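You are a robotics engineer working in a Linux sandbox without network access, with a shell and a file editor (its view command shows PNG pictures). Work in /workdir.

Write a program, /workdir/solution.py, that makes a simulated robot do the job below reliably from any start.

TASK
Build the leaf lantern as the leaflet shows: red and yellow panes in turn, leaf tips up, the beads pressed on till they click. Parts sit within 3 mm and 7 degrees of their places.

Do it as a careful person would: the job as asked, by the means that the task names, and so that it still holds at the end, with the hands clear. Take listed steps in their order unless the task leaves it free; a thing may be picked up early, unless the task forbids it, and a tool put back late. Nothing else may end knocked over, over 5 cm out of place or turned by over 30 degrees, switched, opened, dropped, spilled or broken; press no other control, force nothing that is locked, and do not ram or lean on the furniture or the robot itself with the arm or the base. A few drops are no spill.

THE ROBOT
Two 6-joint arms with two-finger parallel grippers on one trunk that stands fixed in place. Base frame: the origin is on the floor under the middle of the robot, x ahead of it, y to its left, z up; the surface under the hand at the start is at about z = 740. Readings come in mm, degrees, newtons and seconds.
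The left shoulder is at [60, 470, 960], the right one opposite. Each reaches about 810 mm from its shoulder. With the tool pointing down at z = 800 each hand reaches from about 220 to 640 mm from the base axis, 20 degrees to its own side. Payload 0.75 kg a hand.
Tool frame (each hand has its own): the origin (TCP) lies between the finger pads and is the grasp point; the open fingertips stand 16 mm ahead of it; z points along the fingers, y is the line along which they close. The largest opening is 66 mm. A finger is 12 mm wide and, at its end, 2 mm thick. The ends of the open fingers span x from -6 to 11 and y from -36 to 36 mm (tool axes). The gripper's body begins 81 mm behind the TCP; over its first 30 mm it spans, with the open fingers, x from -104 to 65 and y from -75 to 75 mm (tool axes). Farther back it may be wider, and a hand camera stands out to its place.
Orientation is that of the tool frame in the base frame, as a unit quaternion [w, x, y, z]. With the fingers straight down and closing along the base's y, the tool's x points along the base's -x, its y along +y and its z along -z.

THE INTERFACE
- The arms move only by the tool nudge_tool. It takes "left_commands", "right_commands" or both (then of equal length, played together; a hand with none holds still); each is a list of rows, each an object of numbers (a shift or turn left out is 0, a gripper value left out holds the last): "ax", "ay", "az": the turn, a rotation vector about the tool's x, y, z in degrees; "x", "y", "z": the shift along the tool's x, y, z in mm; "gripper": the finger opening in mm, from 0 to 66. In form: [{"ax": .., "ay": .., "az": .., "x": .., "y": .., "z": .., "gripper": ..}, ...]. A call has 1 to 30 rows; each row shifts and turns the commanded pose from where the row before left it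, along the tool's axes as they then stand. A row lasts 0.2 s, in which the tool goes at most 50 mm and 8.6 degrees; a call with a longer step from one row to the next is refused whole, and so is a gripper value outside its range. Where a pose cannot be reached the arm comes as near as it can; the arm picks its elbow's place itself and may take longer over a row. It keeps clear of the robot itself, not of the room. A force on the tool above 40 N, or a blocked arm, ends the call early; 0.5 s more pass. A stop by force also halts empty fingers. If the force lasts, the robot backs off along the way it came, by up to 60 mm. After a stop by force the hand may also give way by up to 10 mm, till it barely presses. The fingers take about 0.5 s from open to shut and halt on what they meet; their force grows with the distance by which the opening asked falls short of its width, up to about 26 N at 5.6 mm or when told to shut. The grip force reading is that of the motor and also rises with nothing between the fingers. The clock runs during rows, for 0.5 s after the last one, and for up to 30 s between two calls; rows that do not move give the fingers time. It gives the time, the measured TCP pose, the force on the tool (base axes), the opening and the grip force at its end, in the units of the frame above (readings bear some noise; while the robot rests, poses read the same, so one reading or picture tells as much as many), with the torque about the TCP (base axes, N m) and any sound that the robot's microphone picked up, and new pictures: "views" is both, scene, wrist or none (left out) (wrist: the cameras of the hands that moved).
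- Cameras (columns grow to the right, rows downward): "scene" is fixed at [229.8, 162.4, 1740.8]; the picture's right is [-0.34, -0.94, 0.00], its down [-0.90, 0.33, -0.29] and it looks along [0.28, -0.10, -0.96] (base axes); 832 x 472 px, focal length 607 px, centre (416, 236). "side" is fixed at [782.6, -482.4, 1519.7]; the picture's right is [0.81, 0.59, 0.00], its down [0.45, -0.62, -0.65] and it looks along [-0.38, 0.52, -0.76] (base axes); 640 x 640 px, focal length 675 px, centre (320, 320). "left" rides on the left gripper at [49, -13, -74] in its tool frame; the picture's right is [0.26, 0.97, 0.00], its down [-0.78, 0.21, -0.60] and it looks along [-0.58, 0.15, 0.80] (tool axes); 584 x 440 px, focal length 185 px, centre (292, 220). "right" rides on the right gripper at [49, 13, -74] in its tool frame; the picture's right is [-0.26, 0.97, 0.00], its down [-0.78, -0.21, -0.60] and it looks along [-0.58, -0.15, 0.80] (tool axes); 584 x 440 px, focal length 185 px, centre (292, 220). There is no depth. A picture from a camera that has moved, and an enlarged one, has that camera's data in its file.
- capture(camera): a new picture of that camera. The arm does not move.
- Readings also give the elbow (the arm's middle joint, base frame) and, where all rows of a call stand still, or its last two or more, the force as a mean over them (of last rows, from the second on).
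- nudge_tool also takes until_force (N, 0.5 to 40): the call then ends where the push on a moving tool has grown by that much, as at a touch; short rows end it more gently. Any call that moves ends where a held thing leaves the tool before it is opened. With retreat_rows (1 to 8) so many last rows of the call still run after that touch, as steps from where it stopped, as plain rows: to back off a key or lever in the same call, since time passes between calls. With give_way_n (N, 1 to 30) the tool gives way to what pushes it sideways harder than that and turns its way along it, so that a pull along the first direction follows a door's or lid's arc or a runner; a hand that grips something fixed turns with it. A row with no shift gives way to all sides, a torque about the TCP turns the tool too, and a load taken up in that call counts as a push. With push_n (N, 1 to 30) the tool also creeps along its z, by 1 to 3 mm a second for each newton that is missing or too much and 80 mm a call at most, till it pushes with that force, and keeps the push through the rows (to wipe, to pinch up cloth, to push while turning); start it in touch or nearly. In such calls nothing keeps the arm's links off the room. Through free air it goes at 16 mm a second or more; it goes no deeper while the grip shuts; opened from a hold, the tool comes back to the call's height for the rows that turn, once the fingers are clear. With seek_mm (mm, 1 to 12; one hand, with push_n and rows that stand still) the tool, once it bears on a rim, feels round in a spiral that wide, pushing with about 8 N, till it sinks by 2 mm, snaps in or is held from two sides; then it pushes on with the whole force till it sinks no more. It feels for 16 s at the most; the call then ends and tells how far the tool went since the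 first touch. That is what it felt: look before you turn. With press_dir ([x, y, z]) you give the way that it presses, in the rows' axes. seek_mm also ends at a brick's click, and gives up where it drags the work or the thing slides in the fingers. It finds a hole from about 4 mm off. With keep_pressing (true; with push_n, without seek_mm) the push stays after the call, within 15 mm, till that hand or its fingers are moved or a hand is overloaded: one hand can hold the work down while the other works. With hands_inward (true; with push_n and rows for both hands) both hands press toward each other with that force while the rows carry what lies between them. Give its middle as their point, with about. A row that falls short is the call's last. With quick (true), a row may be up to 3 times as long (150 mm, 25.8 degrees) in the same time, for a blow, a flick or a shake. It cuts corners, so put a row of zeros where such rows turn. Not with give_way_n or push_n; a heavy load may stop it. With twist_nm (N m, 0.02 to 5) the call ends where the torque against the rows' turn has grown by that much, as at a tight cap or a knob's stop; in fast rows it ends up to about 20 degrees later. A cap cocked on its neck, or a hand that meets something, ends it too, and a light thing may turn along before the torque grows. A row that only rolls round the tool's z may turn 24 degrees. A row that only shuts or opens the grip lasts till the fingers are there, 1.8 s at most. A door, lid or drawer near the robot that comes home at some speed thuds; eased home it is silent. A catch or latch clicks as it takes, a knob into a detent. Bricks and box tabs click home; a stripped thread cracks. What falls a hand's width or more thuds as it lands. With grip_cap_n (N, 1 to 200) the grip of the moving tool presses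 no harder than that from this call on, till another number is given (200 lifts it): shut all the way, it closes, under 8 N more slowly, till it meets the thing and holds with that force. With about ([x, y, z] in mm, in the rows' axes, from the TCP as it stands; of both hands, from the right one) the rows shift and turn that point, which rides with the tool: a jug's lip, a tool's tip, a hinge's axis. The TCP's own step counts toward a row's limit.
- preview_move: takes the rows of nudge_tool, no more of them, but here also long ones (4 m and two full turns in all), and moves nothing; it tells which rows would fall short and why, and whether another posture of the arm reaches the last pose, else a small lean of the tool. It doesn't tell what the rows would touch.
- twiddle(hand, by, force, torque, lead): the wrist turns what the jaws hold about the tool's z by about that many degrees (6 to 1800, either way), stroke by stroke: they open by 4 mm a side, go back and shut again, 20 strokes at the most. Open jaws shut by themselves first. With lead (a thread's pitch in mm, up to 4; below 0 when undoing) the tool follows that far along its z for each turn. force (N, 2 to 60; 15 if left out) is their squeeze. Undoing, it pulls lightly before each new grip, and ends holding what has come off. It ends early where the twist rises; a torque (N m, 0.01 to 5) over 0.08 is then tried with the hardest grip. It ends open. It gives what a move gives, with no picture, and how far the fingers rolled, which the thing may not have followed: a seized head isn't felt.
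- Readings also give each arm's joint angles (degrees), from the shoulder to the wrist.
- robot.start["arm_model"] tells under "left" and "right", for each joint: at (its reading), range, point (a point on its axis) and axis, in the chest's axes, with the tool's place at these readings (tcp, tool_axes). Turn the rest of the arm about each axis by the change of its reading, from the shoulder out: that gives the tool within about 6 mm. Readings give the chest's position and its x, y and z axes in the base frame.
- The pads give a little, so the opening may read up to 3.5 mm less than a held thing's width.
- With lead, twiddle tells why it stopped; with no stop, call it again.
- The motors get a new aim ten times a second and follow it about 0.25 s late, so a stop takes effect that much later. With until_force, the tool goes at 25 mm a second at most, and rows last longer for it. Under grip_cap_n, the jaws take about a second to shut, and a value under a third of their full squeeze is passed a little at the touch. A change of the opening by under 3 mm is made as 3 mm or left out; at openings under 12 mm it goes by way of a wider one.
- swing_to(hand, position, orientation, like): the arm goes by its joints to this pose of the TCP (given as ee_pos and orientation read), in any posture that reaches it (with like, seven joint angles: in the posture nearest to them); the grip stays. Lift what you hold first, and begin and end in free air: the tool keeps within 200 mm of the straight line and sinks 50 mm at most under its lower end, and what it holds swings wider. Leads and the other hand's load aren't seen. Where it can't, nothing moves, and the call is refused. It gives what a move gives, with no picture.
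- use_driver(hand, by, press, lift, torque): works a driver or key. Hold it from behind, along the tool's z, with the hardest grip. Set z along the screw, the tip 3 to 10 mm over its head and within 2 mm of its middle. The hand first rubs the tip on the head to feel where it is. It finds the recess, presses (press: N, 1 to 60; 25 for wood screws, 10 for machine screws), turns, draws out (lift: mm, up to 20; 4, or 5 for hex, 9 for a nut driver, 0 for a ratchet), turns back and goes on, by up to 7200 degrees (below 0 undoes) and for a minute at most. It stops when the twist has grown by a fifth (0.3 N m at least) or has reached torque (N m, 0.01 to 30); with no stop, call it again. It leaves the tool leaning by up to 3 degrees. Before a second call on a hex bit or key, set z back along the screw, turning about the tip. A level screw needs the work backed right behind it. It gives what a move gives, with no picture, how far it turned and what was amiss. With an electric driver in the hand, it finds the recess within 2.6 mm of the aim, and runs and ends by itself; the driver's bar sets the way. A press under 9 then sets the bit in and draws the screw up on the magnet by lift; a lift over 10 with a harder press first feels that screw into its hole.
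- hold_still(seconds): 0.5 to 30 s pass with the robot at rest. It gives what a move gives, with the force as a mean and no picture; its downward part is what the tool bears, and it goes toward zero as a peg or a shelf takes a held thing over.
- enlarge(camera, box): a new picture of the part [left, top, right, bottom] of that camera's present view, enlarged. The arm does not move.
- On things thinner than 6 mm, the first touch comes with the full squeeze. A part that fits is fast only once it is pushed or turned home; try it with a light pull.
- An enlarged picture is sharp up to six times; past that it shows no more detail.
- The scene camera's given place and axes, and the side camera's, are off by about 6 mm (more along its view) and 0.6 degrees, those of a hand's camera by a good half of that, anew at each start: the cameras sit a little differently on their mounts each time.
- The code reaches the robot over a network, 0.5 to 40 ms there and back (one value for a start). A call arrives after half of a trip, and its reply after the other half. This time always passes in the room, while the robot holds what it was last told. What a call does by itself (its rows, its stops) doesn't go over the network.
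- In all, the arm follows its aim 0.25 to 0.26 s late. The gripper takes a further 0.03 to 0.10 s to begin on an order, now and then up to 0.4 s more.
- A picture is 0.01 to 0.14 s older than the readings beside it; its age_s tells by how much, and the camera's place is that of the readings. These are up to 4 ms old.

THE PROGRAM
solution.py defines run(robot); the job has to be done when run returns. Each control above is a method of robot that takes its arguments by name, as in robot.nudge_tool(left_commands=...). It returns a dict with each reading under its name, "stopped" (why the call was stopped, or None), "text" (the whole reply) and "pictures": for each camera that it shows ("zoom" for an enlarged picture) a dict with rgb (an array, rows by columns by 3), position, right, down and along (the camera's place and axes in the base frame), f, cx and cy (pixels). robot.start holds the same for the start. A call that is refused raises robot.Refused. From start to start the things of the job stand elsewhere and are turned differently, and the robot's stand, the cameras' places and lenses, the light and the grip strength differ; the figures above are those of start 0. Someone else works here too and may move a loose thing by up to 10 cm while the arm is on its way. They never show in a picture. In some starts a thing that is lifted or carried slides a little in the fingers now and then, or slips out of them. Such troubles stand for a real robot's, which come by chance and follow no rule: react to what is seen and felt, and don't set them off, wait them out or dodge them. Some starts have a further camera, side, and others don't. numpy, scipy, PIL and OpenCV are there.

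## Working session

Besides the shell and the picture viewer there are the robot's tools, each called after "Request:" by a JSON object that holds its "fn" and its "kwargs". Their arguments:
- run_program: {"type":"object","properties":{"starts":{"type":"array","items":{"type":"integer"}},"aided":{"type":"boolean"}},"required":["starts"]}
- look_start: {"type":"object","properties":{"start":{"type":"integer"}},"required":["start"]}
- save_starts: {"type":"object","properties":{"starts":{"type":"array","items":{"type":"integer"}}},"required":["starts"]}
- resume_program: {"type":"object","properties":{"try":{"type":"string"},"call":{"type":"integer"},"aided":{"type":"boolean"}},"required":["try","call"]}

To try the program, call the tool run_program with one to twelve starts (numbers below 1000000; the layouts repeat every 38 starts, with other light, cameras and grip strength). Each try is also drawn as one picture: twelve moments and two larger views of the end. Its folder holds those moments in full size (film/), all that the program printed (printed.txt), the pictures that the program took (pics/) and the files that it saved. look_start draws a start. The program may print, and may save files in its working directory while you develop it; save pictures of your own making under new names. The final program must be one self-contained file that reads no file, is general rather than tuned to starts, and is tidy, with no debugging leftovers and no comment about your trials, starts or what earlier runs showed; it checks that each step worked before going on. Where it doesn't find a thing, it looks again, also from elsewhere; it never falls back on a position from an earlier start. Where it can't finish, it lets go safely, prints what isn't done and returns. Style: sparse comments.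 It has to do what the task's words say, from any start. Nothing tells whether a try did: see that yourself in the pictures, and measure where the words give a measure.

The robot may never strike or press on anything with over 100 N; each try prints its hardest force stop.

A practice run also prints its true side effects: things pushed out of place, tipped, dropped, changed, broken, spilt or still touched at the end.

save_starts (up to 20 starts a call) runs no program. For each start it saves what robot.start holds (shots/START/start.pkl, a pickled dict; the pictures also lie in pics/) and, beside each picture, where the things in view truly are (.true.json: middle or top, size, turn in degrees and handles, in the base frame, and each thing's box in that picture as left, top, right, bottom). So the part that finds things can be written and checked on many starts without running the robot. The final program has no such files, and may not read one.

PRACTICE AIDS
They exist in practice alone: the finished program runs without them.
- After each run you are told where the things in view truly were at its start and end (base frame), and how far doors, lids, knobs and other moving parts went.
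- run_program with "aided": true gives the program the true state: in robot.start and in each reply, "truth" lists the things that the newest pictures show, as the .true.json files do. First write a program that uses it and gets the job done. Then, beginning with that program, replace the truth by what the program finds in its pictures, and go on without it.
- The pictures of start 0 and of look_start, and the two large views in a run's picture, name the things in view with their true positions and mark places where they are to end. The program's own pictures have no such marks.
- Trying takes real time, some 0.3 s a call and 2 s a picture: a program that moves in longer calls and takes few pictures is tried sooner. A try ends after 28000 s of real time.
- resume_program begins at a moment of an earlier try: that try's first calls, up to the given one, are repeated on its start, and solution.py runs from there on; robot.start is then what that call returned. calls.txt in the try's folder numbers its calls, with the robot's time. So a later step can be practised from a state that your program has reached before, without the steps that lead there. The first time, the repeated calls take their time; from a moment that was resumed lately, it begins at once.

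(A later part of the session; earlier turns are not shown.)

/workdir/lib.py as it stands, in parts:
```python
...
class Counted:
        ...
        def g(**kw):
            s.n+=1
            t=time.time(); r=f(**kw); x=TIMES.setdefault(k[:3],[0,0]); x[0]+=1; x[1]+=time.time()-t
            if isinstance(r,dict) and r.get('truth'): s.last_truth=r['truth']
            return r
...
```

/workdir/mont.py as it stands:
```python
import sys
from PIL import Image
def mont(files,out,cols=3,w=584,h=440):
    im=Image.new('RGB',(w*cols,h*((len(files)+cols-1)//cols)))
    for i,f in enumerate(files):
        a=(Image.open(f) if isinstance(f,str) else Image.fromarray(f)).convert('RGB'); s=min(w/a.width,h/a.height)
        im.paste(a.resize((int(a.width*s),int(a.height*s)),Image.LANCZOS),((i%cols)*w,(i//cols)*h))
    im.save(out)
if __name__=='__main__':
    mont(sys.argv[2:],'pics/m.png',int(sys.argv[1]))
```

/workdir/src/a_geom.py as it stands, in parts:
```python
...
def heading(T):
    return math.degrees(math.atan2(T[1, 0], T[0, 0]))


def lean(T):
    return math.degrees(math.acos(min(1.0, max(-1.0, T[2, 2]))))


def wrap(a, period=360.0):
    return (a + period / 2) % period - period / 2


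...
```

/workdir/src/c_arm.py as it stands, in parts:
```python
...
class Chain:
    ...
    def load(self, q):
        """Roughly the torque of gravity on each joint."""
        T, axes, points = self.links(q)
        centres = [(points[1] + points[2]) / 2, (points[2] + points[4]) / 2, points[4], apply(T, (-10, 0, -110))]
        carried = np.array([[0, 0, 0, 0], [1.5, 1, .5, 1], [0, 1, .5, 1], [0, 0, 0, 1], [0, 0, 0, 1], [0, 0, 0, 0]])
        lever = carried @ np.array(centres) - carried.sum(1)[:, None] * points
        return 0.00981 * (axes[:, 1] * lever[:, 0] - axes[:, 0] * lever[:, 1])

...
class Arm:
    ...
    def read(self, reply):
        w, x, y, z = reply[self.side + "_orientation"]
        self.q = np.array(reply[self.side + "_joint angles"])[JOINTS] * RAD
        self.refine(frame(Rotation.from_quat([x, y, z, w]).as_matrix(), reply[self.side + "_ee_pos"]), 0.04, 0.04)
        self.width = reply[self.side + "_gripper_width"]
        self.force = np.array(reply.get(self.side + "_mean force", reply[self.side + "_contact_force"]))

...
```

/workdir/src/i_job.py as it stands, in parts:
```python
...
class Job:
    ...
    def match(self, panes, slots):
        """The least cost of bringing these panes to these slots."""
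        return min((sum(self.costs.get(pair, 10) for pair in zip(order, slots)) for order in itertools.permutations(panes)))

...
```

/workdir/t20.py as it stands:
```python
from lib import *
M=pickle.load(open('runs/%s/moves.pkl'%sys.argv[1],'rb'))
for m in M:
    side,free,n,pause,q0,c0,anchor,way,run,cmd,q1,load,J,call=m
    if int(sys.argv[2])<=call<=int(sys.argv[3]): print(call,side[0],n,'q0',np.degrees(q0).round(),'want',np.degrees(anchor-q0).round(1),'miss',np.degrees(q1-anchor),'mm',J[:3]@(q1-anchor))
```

```bash
cd /workdir; grep -E '^bead .*\[\(.fit|press|TROUBLE|Stopped|grip' runs/024_start38/log.txt | sed -n '/^bead/,$p' | sed 's/from.*fit//' | cut -c1-110 | head -120; grep -n "def fit" -A75 src_bak2/i_job.py | sed -n '48,80p'
```

```text
bead 5 ', 'r', ((0, 0, 7.9), 0, 60), 1)]
  press 1 [-1.52  0.26  1.01] [-5.81 -4.26  1.4 ] []
  press 3 [-1.35  0.81  0.72] [-1.19 -1.39  6.43] []
  press 5 [-0.77  0.53  0.69] [-0.21 -0.79  9.28] []
  press 8 [-1.43 -0.11 -0.02] [-4.66 -4.27 13.09] []
  press 11 [-0.62 -1.28 -2.57] [ 1.63  0.49 15.77] ['heard: snap']
  grip right 14.3 1.09 [-0.45 -0.79  0.09 -0.18 -0.63 -0.04]
bead 4 ', 'r', ((0, 0, 7.9), 0, 30), 1)]
  press 1 [-1.56  0.97  4.75] [2.79 3.17 1.18] []
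  press 3 [-1.4  -0.71  0.7 ] [-1.43 -2.36  5.21] []
  press 5 [-1.26 -1.35  0.34] [-5.52 -6.03  6.98] []
  press 8 [-1.37 -1.88  0.01] [-3.96 -4.97 10.62] []
  press 11 [-1.01 -2.04 -1.08] [ 0.66 -0.61 14.62] []
  press 15 [ 0.09 -1.53 -2.03] [ 3.43  3.05 19.47] ['heard: snap']
  grip right 14.3 1.08 [ 0.68 -0.89  0.23  0.6   0.42  0.31]
  grip left 14.5 0.5 [-0.29 -0.19  0.59  0.15 -0.17  0.03]
bead 0 ', 'l', ((0, 0, 7.9), 0, 15), 1)]
  press 1 [-0.56  0.73  1.39] [ 1.6  -1.11  3.44] []
  press 3 [-0.26  0.51  0.88] [-1.4   1.78  4.79] []
  press 5 [-0.75  0.87  0.88] [ 3.02 -1.5  10.19] []
  press 8 [-1.66  1.23 -1.61] [-3.8   3.11 10.65] []
  press 11 [-2.12  1.72 -6.37] [-5.64  3.99 11.1 ] []
  press 15 [-1.32  1.31 -6.74] [-5.57  4.48 14.88] []
  press 20 [-1.09  1.29 -7.15] [ 5.72 -3.   23.46] ['heard: snap']
  grip right 14.5 1.09 [ 0.73  0.55 -0.15 -0.35 -0.21  0.27]
bead 3 ', 'r', ((0, 0, 7.9), 0, 30), 1)]
  press 1 [-0.4   0.32  0.62] [5.86 6.62 6.66] []
  press 3 [-0.28  0.03  0.41] [ 2.95  3.44 10.17] []
  press 5 [-1.44 -1.41 -0.41] [-2.69 -3.56 10.45] []
  press 8 [-2.28 -2.74 -1.21] [ 0.58  0.21 12.14] []
  press 11 [-1.98 -1.71 -1.9 ] [-4.17 -5.6  14.59] []
  press 15 [-1.03 -2.41 -2.76] [-4.34 -6.26 17.78] ['heard: snap']
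  grip right 14.5 1.11 [ 0.62 -0.76 -0.44  0.14  0.25 -0.02]
  grip left 14.5 0.85 [-0.58 -0.53 -0.5   0.52  0.03  0.32]
bead 1 ', 'l', ((0, 0, 7.9), 0, 0), 1)]
  press 1 [ 0.41 -0.07  1.77] [ 4.31 -2.77  1.21] []
  press 3 [-0.64  0.17  0.79] [-1.31  1.65  5.8 ] []
  press 5 [-0.43  0.06  0.49] [ 0.57 -0.21 10.08] []
  press 8 [-0.    0.27 -0.53] [ 0.59 -0.75 12.29] []
  press 11 [-1.91  1.24 -4.75] [-3.95  3.14 11.4 ] []
  press 15 [-0.93  0.26 -4.94] [-5.03  3.55 14.98] []
  press 20 [-0.69  0.06 -5.04] [-1.79  1.38 19.8 ] []
  TROUBLE a bead does not click
bead 1 ', 'l', ((0, 0, 7.9), 0, 0), 1)]
  TROUBLE the bead does not go in
Stopped: the hands have no way to fit a bead.
364-            self.press(thing, arm, tool(0))
365-        else:
366-            self.line(arm, tool(seat[1] - 1), step=10, free=False)
367-        P('  home', error(), arm.force, seat[1])  # dev
368-        thing.T, thing.slot = self.base.T @ place, self.slot
369-        self.let_go(arm, grasp)
370-        if kind is BEAD: self.look(arm); TR(arm.robot)  # dev
371-        if kind is not BEAD:
372-            self.check(thing, self.watch(watcher or arm, np.r_[corners([thing]), corners([thing]) + (0, 0, 15)], thing), seat[1])
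373-
374-    def press(self, bead, arm, home):
375-        """Press a bead on its pin, ever harder, till it clicks."""
376-        aside = np.zeros(2)
377-        for force in (1, 3, 5, 8, 11, 15, 20, None):
378-            if arm.clicked():
379-                break
380-            q = arm.reachable(shift(*aside) @ home, 3, 2)
381-            if force is None or q is None:
382-                self.line(arm, raised(home, HANDLING[BEAD].clear), step=6, free=False)
383-                raise Trouble("a bead does not click")
384-            self.moved(arm, arm.press(q, bead.middle, -EZ * force))
385-            off = bead.middle - apply(home @ arm.hold, BEAD.middle)
386-            P('  press', force, off, arm.force, arm.heard)  # dev
387-            aside -= 0.7 * off[:2]
388-
389-    def check(self, part, views, drop):
390-        """See that a part which was let go sits in its place."""
391-        kind, sights = part.kind, []
392-        for more in (True, True, False):
```

```bash
cd /workdir; grep -nE '^pane|grip|#' runs/025_start53/log.txt | sed -n '/^33[0-9]\|^32[0-9]/,/^34[5-9]/p' | cut -c1-200; sed -n 330,350p runs/025_start53/log.txt | cut -c1-200; ls runs/025_start53/pics | grep -v zoom | grep png | sed -n '80,102p' | tr '\n' ' '
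```

```text
321:    #88
323:    #89
330:    #90
332:pane 1 from [ 555.61 -115.05    0.04] 18.1 [('take', 'r', ((0, -16, 40), 90, 62), 0), ('offer', 'r', ((0, -16, 40), 90, 62), 0), ('take', 'l', ((0, 0, 76), 90, 30), 0), ('fit', 'l', ((0, 0, 76), 9
334:    #91
336:    #92
337:  grip right 2.0 0.51 [ 0.39 -0.23  0.38  0.05  0.19  0.16]
339:    #93
340:pane 1 from [ 555.47 -117.32   18.24] 8.7 [('offer', 'r', ((0, -16, 40), 90, 62), 1), ('take', 'l', ((0, 0, 76), 90, 30), 0), ('fit', 'l', ((0, 0, 76), 90, 30), 0)]
342:    #94
344:    #95
346:    #96
    #90
checkpoint 384 pane 5 cpu 68 {'swi': (2, 0.44), 'nud': (230, 1.63), 'cap': (84, 0.67), 'enl': (68, 0.55)}
pane 1 from [ 555.61 -115.05    0.04] 18.1 [('take', 'r', ((0, -16, 40), 90, 62), 0), ('offer', 'r', ((0, -16, 40), 90, 62), 0), ('take', 'l', ((0, 0, 76), 90, 30), 0), ('fit', 'l', ((0, 0, 76), 90, 3
  locate pane [ 0.68 -1.28  0.08 -1.51 -2.32 -2.45] 0.72 300 True
    #91
  locate pane [-1.17  0.6   0.13  1.14 -0.05  2.64] 0.62 316 True
    #92
  grip right 2.0 0.51 [ 0.39 -0.23  0.38  0.05  0.19  0.16]
  hold pane [-0.42 -0.09 -0.27 -0.04  0.69 -0.01] 0.66 0.64 167 2
    #93
pane 1 from [ 555.47 -117.32   18.24] 8.7 [('offer', 'r', ((0, -16, 40), 90, 62), 1), ('take', 'l', ((0, 0, 76), 90, 30), 0), ('fit', 'l', ((0, 0, 76), 90, 30), 0)]
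  hold pane [ 0.15  0.11 -0.12 -0.08 -0.46 -0.23] 0.68 0.68 165 2
    #94
  locate pane [ 1.08  1.31 -1.76  1.49 -0.76  0.91] 0.36 354 None
    #95
  locate pane [-1.07 -1.79 -2.14 -1.26 -0.55  0.07] 0.43 336 None
    #96
  grip left 2.0 0.62 [-0.59 -0.3  -0.24 -0.15 -0.33 -0.25]
  hold pane [-1.1  -0.1  -0.23 -0.43 -3.15  0.77] 0.55 0.55 254 2
    #97
pane 1 from [320.15 -20.54 198.7 ] 2.4 [('fit', 'l', ((0, 0, 76), 90, 30), 1)]
374_right.png 380_right.png 384_left.png 388_left.png 397_left.png 401_left.png 407_left.png 416_left.png 422_left.png 426_right.png 431_right.png 441_right.png 445_right.png 448_left.png 453_left.png 462_left.png 468_left.png 470_right.png 474_left.png 476_right.png 481_left.png 483_right.png 489_right.png 
```

```bash
cd /workdir; R=runs/025_start53; python3 mont.py 3 $R/show/091*.jpg $R/show/092*.jpg $R/show/093*.jpg $R/show/105*.jpg $R/show/106*.jpg $R/pics/470_right.png $R/pics/476_right.png $R/pics/483_right.png $R/pics/489_right.png; python3 t20.py 025_start53 385 402;  python3 t20.py 025_start53 445 458
```

```text
385 l 13 q0 [ 37.  22.  88. -21.  50.  52.] want [-30.2 -43.8  31.7  25.5  33.7 -64.1] miss [-0.16 -0.36  0.56 -0.06 -0.52 -0.08] mm [-0.79  0.98 -1.39]
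386 r 18 q0 [  6. -25. 123.  -1.  81. -17.] want [   6.3   79.7  -51.    72.3  -16.8 -103.1] miss [-0.19  0.04 -0.26 -0.63  0.16  0.39] mm [ 0.58 -2.17 -0.49]
389 r 4 q0 [  12.   54.   72.   71.   64. -120.] want [ 3.3 -0.6  2.9  3.6 -6.5 -2.8] miss [-0.13  0.42 -0.16 -0.45  0.02  0.3 ] mm [-0.41 -1.79 -4.28]
390 r 1 q0 [  15.   54.   75.   74.   57. -122.] want [ 0.2 -0.4  0.   0.1  0.   0. ] miss [-0.04  0.19  0.1  -0.03 -0.16  0.12] mm [-0.39 -0.82 -2.73]
391 r 1 q0 [  15.   54.   75.   74.   57. -122.] want [ 0.  -0.2  0.   0.3  0.2 -0.3] miss [ 0.01 -0.18 -0.   -0.22 -0.18  0.02] mm [ 0.63 -0.2   1.01]
394 r 4 q0 [  15.   54.   75.   74.   57. -123.] want [ 1.4  4.  -5.3 -0.2  2.   0.8] miss [-0.19 -0.15  0.35 -0.24 -0.06  0.06] mm [-0.32 -2.33 -0.87]
395 r 1 q0 [  16.   57.   70.   74.   59. -122.] want [ 0.2  0.   0.   0.5 -0.2 -0.3] miss [-0.19 -0.04  0.15 -0.28 -0.36 -0.29] mm [ 1.11 -2.49 -1.59]
396 r 1 q0 [  17.   57.   70.   74.   59. -123.] want [0.2 0.  0.  0.5 0.3 0. ] miss [-0.13  0.02 -0.06 -0.4  -0.13  0.15] mm [ 0.75 -1.72 -1.06]
397 r 1 q0 [  17.   57.   70.   74.   59. -122.] want [0.1 0.  0.  0.3 0.2 0. ] miss [-0.08 -0.    0.01 -0.33 -0.18  0.01] mm [ 0.46 -1.24 -1.05]
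398 r 1 q0 [  17.   57.   70.   74.   59. -122.] want [ 0.   0.3 -0.5  0.   0.7  0.3] miss [ 0.   -0.14  0.19  0.02 -0.05 -0.18] mm [-0.29 -0.14  0.44]
400 r 4 q0 [  17.   58.   69.   74.   60. -122.] want [ 0.  -2.6  0.9 -0.9  0.4  1.8] miss [ 0.03  0.15 -0.21 -0.52 -0.17  0.29] mm [ 0.24 -0.4  -1.87]
446 l 6 q0 [ 41.  22. 100. -31.  56.  92.] want [ 2.9 -4.6 -1.3  2.2  6.3 -1.4] miss [-0.04 -0.06 -0.    0.07  0.08  0.13] mm [-0.09  0.38  0.4 ]
449 l 15 q0 [ 44.  17.  99. -28.  62.  91.] want [ -36.9  -39.3   20.7   33.    22.1 -103.5] miss [ 0.42 -0.43  0.13 -0.08  0.09  0.47] mm [-1.52 -1.27  1.07]
450 r 15 q0 [ 51.  39.  56.  18.  54. -39.] want [-35.8   1.8  47.4  63.2   3.7 -99.6] miss [-1.45 -2.22 -1.11  1.61  0.78 -0.33] mm [19.23 -5.8  27.99]
453 r 6 q0 [  14.   38.  102.   83.   59. -139.] want [ 4.2  5.7 -3.3 -1.8 -0.6  5.6] miss [-0.12 -0.24  0.31 -0.17 -0.19 -0.14] mm [-0.34 -1.54  0.1 ]
454 r 1 q0 [  18.   44.   99.   81.   58. -133.] want [ 0.2  0.   0.   0.4 -0.2  0. ] miss [-0.08  0.01 -0.1  -0.1  -0.05  0.22] mm [ 0.9  -0.57  0.05]
457 r 19 q0 [  18.   44.   99.   82.   58. -134.] want [ 21.  -11.8 -20.8 -83.   10.4 129.6] miss [-0.1   0.   -0.17  0.09  0.14 -0.15] mm [ 0.67 -0.23  0.8 ]
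```

View /workdir/pics/m.png

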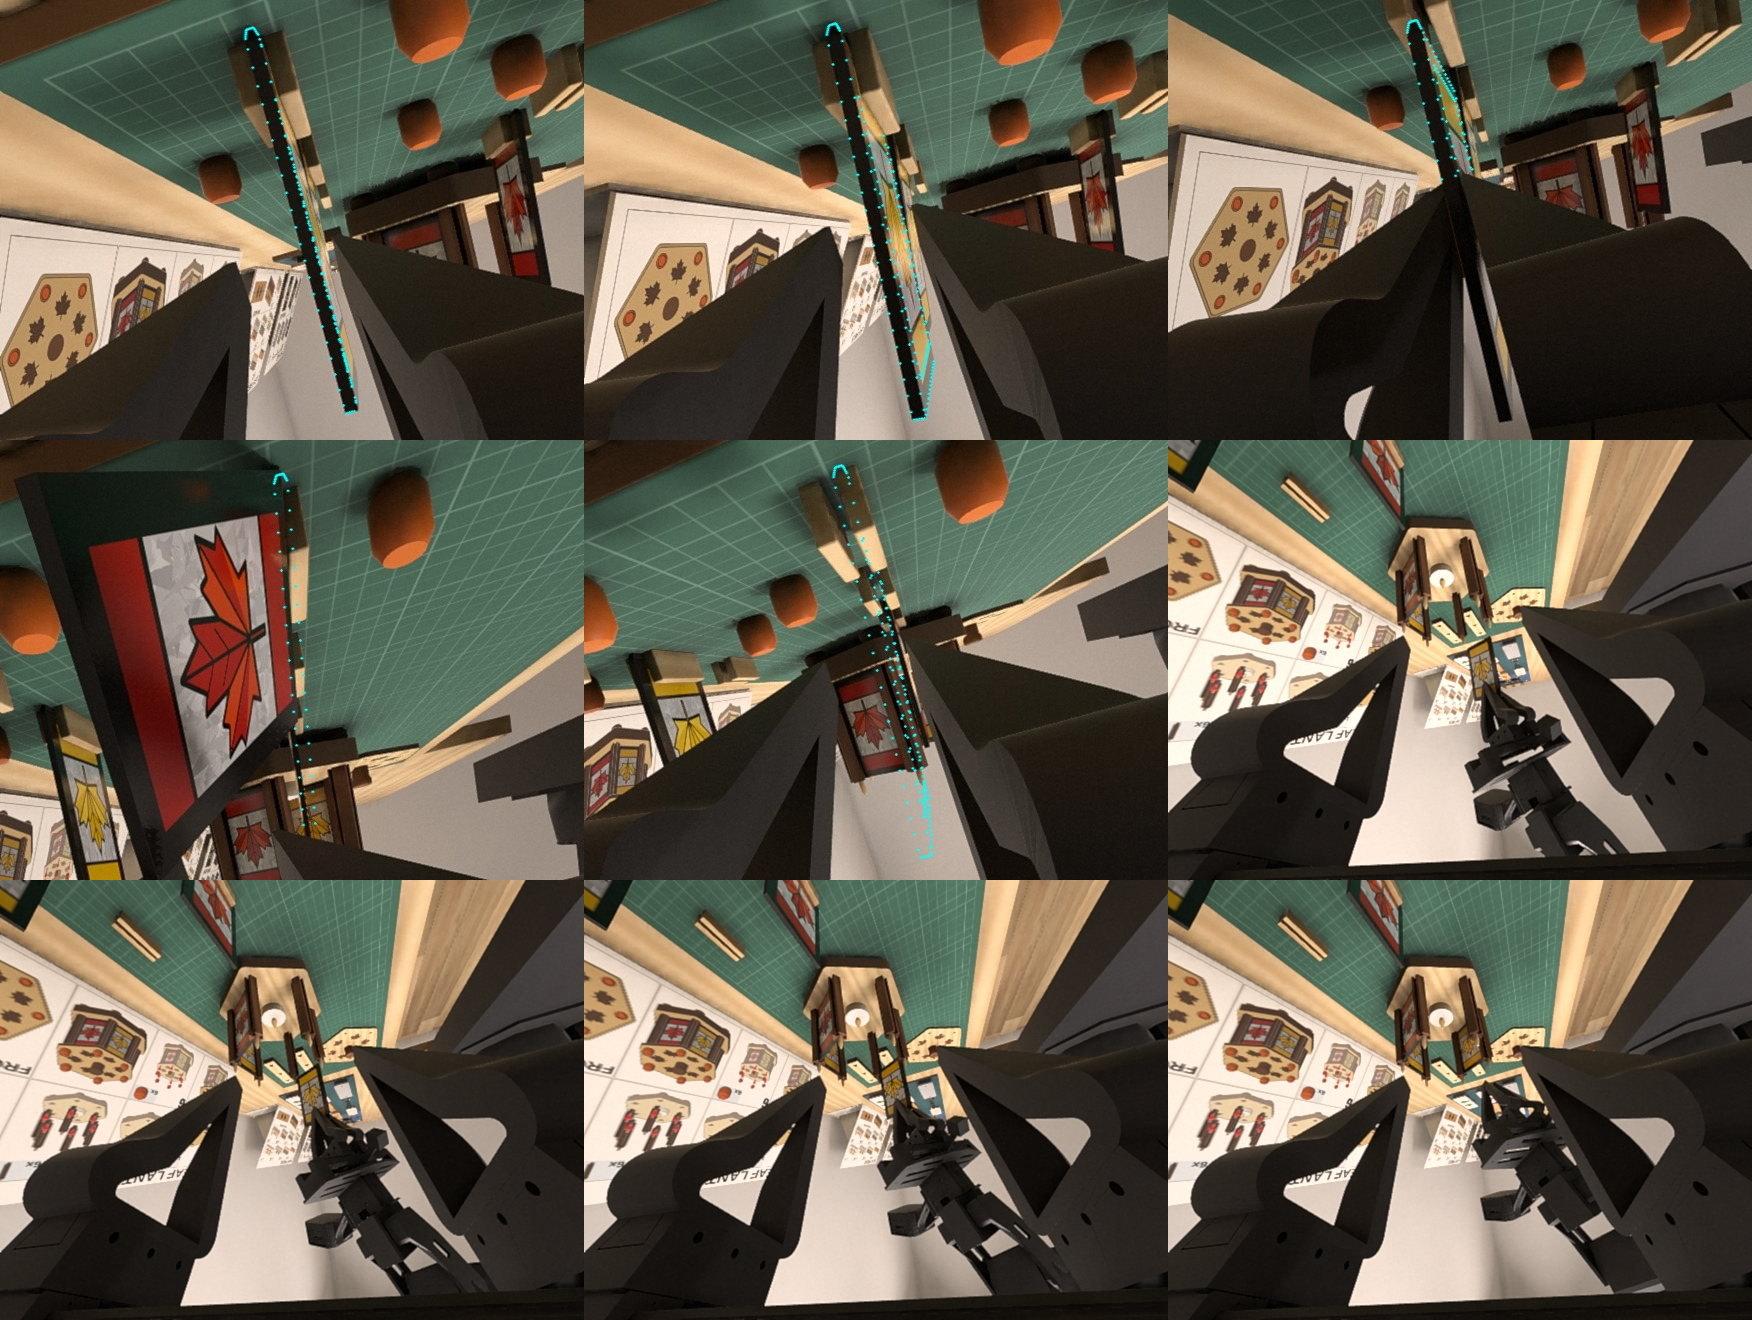

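```bash
cd /workdir; cat > t25.py <<'E'
from lib import *
import re,glob
rows=[]
for d in sorted(glob.glob('runs/02[345]*')):
    L=open(d+'/log.txt').read().split('\n')
    for i,l in enumerate(L):
        if re.match(r'post . from.* 1\.  \].*\[\(.take',l):
            blk=L[i+1:i+16]; n=[int(x.strip()[1:]) for x in blk if x.startswith('    #')]
            nxt=[x for x in blk if x.startswith('post')]; g=[x for x in blk if x.startswith('  grip')]
            if not nxt or not g or len(n)<3: continue
            f=glob.glob(d+'/show/%03d_locate_post.pkl'%n[1])
            if not f: continue
            T=pickle.load(open(f[0],'rb'))[1][0][1]
            z=float(nxt[0].split(']')[0].split()[-1])
            p0=np.array(l.split('[')[1].split(']')[0].split(),float)
            rows.append((abs(wrap(heading(T),30)),d[5:],round(wrap(heading(T),30),1),round(lean(T),1),z,T[:2,3]-p0[:2],g[0][16:]))
for r in sorted(rows,key=lambda r:-r[0])[:28]: print(*r[1:])
print(len(rows),np.std([r[2] for r in rows]))
E
python3 t25.py; grep cand runs/025_start43/log.txt | head -14
```

```text
025_start43 -10.3 0.1 4.7 [-1.26 -0.57]  0.85 [ 0.52  0.08  0.81 -0.06 -0.06 -0.13]
025_start40 -9.9 0.2 2.71 [ 0.18 -0.68]  1.01 [ 0.6  -1.17  0.41  0.31 -0.02 -0.14]
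025_start46 6.8 0.2 21.16 [-3.25 -6.68]  0.82 [-0.69 -1.08 -0.5   0.34 -0.27 -0.12]
025_start48 -5.1 0.6 21.47 [-1.19 -2.01]  0.43 [ 0.53  0.47  0.06 -0.24  0.13  0.15]
025_start49 -3.7 0.1 20.82 [ 0.53 -0.14]  0.59 [ 0.02  0.32 -0.59 -0.02  0.1  -0.13]
024_start85 -3.7 0.5 20.67 [ 0.67 -0.5 ]  0.94 [ 0.61 -1.3   0.76  0.38  0.14  0.04]
024_start83 -3.3 0.2 20.81 [ 0.38 -0.06]  1.01 [ 1.18 -0.34  0.46  0.13  0.24  0.08]
023_start45 -3.1 0.1 21.86 [0.63 0.08]  0.86 [ 0.11 -1.31 -0.86  0.49 -0.13  0.05]
024_start49 -3.0 0.1 21.78 [ 0.47 -0.12]  0.16 [-0.23  0.08  0.16 -0.03 -0.1   0.02]
024_start85 -2.8 0.2 20.95 [ 0.2  -0.03]  0.75 [-0.55  0.74  0.33 -0.23 -0.05 -0.13]
024_start53 -2.8 0.1 21.74 [ 0.47 -0.1 ]  0.94 [-1.03  0.62 -0.94 -0.23 -0.33  0.09]
023_start54 -2.8 0.4 20.38 [ 0.86 -0.39]  0.83 [-0.32 -0.97 -0.4   0.25 -0.12  0.17]
024_start38 -2.7 0.3 23.87 [0.47 0.2 ]  0.99 [ 0.83  0.77 -0.59 -0.31  0.05  0.02]
024_start85 -2.7 0.1 22.53 [ 0.29 -0.38]  0.57 [-0.41 -0.26  0.56 -0.09 -0.11 -0.41]
024_start49 -2.7 0.4 22.03 [ 0.29 -0.23]  0.72 [-0.91 -0.33 -0.11  0.05 -0.22  0.02]
023_start54 -2.6 0.2 21.29 [0.89 0.36]  0.57 [-0.4   1.    0.19 -0.42 -0.32  0.21]
025_start38 -2.5 0.2 21.54 [0.55 0.04]  0.72 [ 0.81  0.44  0.71 -0.13  0.29  0.05]
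024_start53 -2.4 0.1 22.68 [ 0.42 -0.02]  0.92 [-0.4   0.29 -0.92  0.14 -0.03  0.11]
023_start47 -2.4 0.3 22.7 [ 0.04 -0.05]  0.85 [ 0.38 -0.2  -0.05 -0.28  0.23  0.15]
025_start43 -2.4 0.2 21.66 [ 0.79 -1.12]  0.74 [-0.89 -0.35  0.2   0.01 -0.26  0.05]
025_start46 -2.4 0.3 20.92 [ 0.53 -0.44]  0.72 [-0.29  0.05  0.37  0.02  0.12 -0.17]
025_start51 -2.4 0.2 21.38 [ 0.23 -0.13]  1.21 [-1.21 -0.08 -0.79 -0.05 -0.16 -0.19]
023_start47 -2.4 0.1 21.3 [ 0.17 -0.39]  0.64 [ 0.01  0.53  0.64 -0.09  0.02  0.34]
024_start38 -2.4 0.3 19.98 [ 1.05 -1.08]  0.79 [-0.75  0.53 -0.25 -0.2  -0.02 -0.17]
024_start83 -2.4 0.1 21.55 [0.57 0.19]  0.37 [-0.11 -0.36  0.    0.31  0.1   0.17]
025_start38 -2.3 0.3 19.67 [ 0.45 -1.21]  0.96 [-1.19 -0.26 -0.43  0.07 -0.21 -0.09]
025_start49 -2.3 0.4 20.99 [ 0.21 -0.23]  1.06 [-0.65 -0.15  1.13 -0.2  -0.14  0.08]
023_start47 -2.3 0.1 24.24 [0.33 0.04]  0.95 [ 0.81  0.29  0.94 -0.03  0.33 -0.02]
100 1.676881331519914
   cand base 466.0 -2.0 0.47 [470.16   0.26   0.  ] 30 0.98 622
   cand post 560.0 170.0 0.51 [560.15 170.17   1.  ] -28 0.62 679
   cand post 562.0 282.0 0.51 [560.21 280.21   1.  ] -29 0.62 608
   cand post 478.0 278.0 0.5 [480.2  280.16   1.  ] -31 0.64 625
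   cand post 562.0 224.0 0.49 [559.97 224.99   1.  ] -30 0.58 518
   cand post 480.0 170.0 0.49 [480.09 170.18   1.  ] -30 0.63 740
   cand post 482.0 228.0 0.48 [480.12 225.19   1.  ] -30 0.64 701
   cand roof 240.0 -198.0 0.3 [ 232.37 -196.69   -9.  ] 24 0.07 732
   cand roof 342.0 182.0 0.29 [344.96 190.78  -0.  ] 24 0.14 683
   cand roof 234.0 378.0 0.28 [230.1  382.26  -9.  ] 38 0.1 494
   cand roof 322.0 216.0 0.28 [331.01 214.89   0.  ] 38 0.13 781
   cand roof 234.0 362.0 0.27 [230.18 363.2   -9.  ] 22 0.08 518
   cand roof 238.0 62.0 0.27 [232.07  63.66  -9.  ] 25 0.09 666
   cand roof 382.0 184.0 0.27 [380.04 188.65  -0.  ] 25 0.12 788
```

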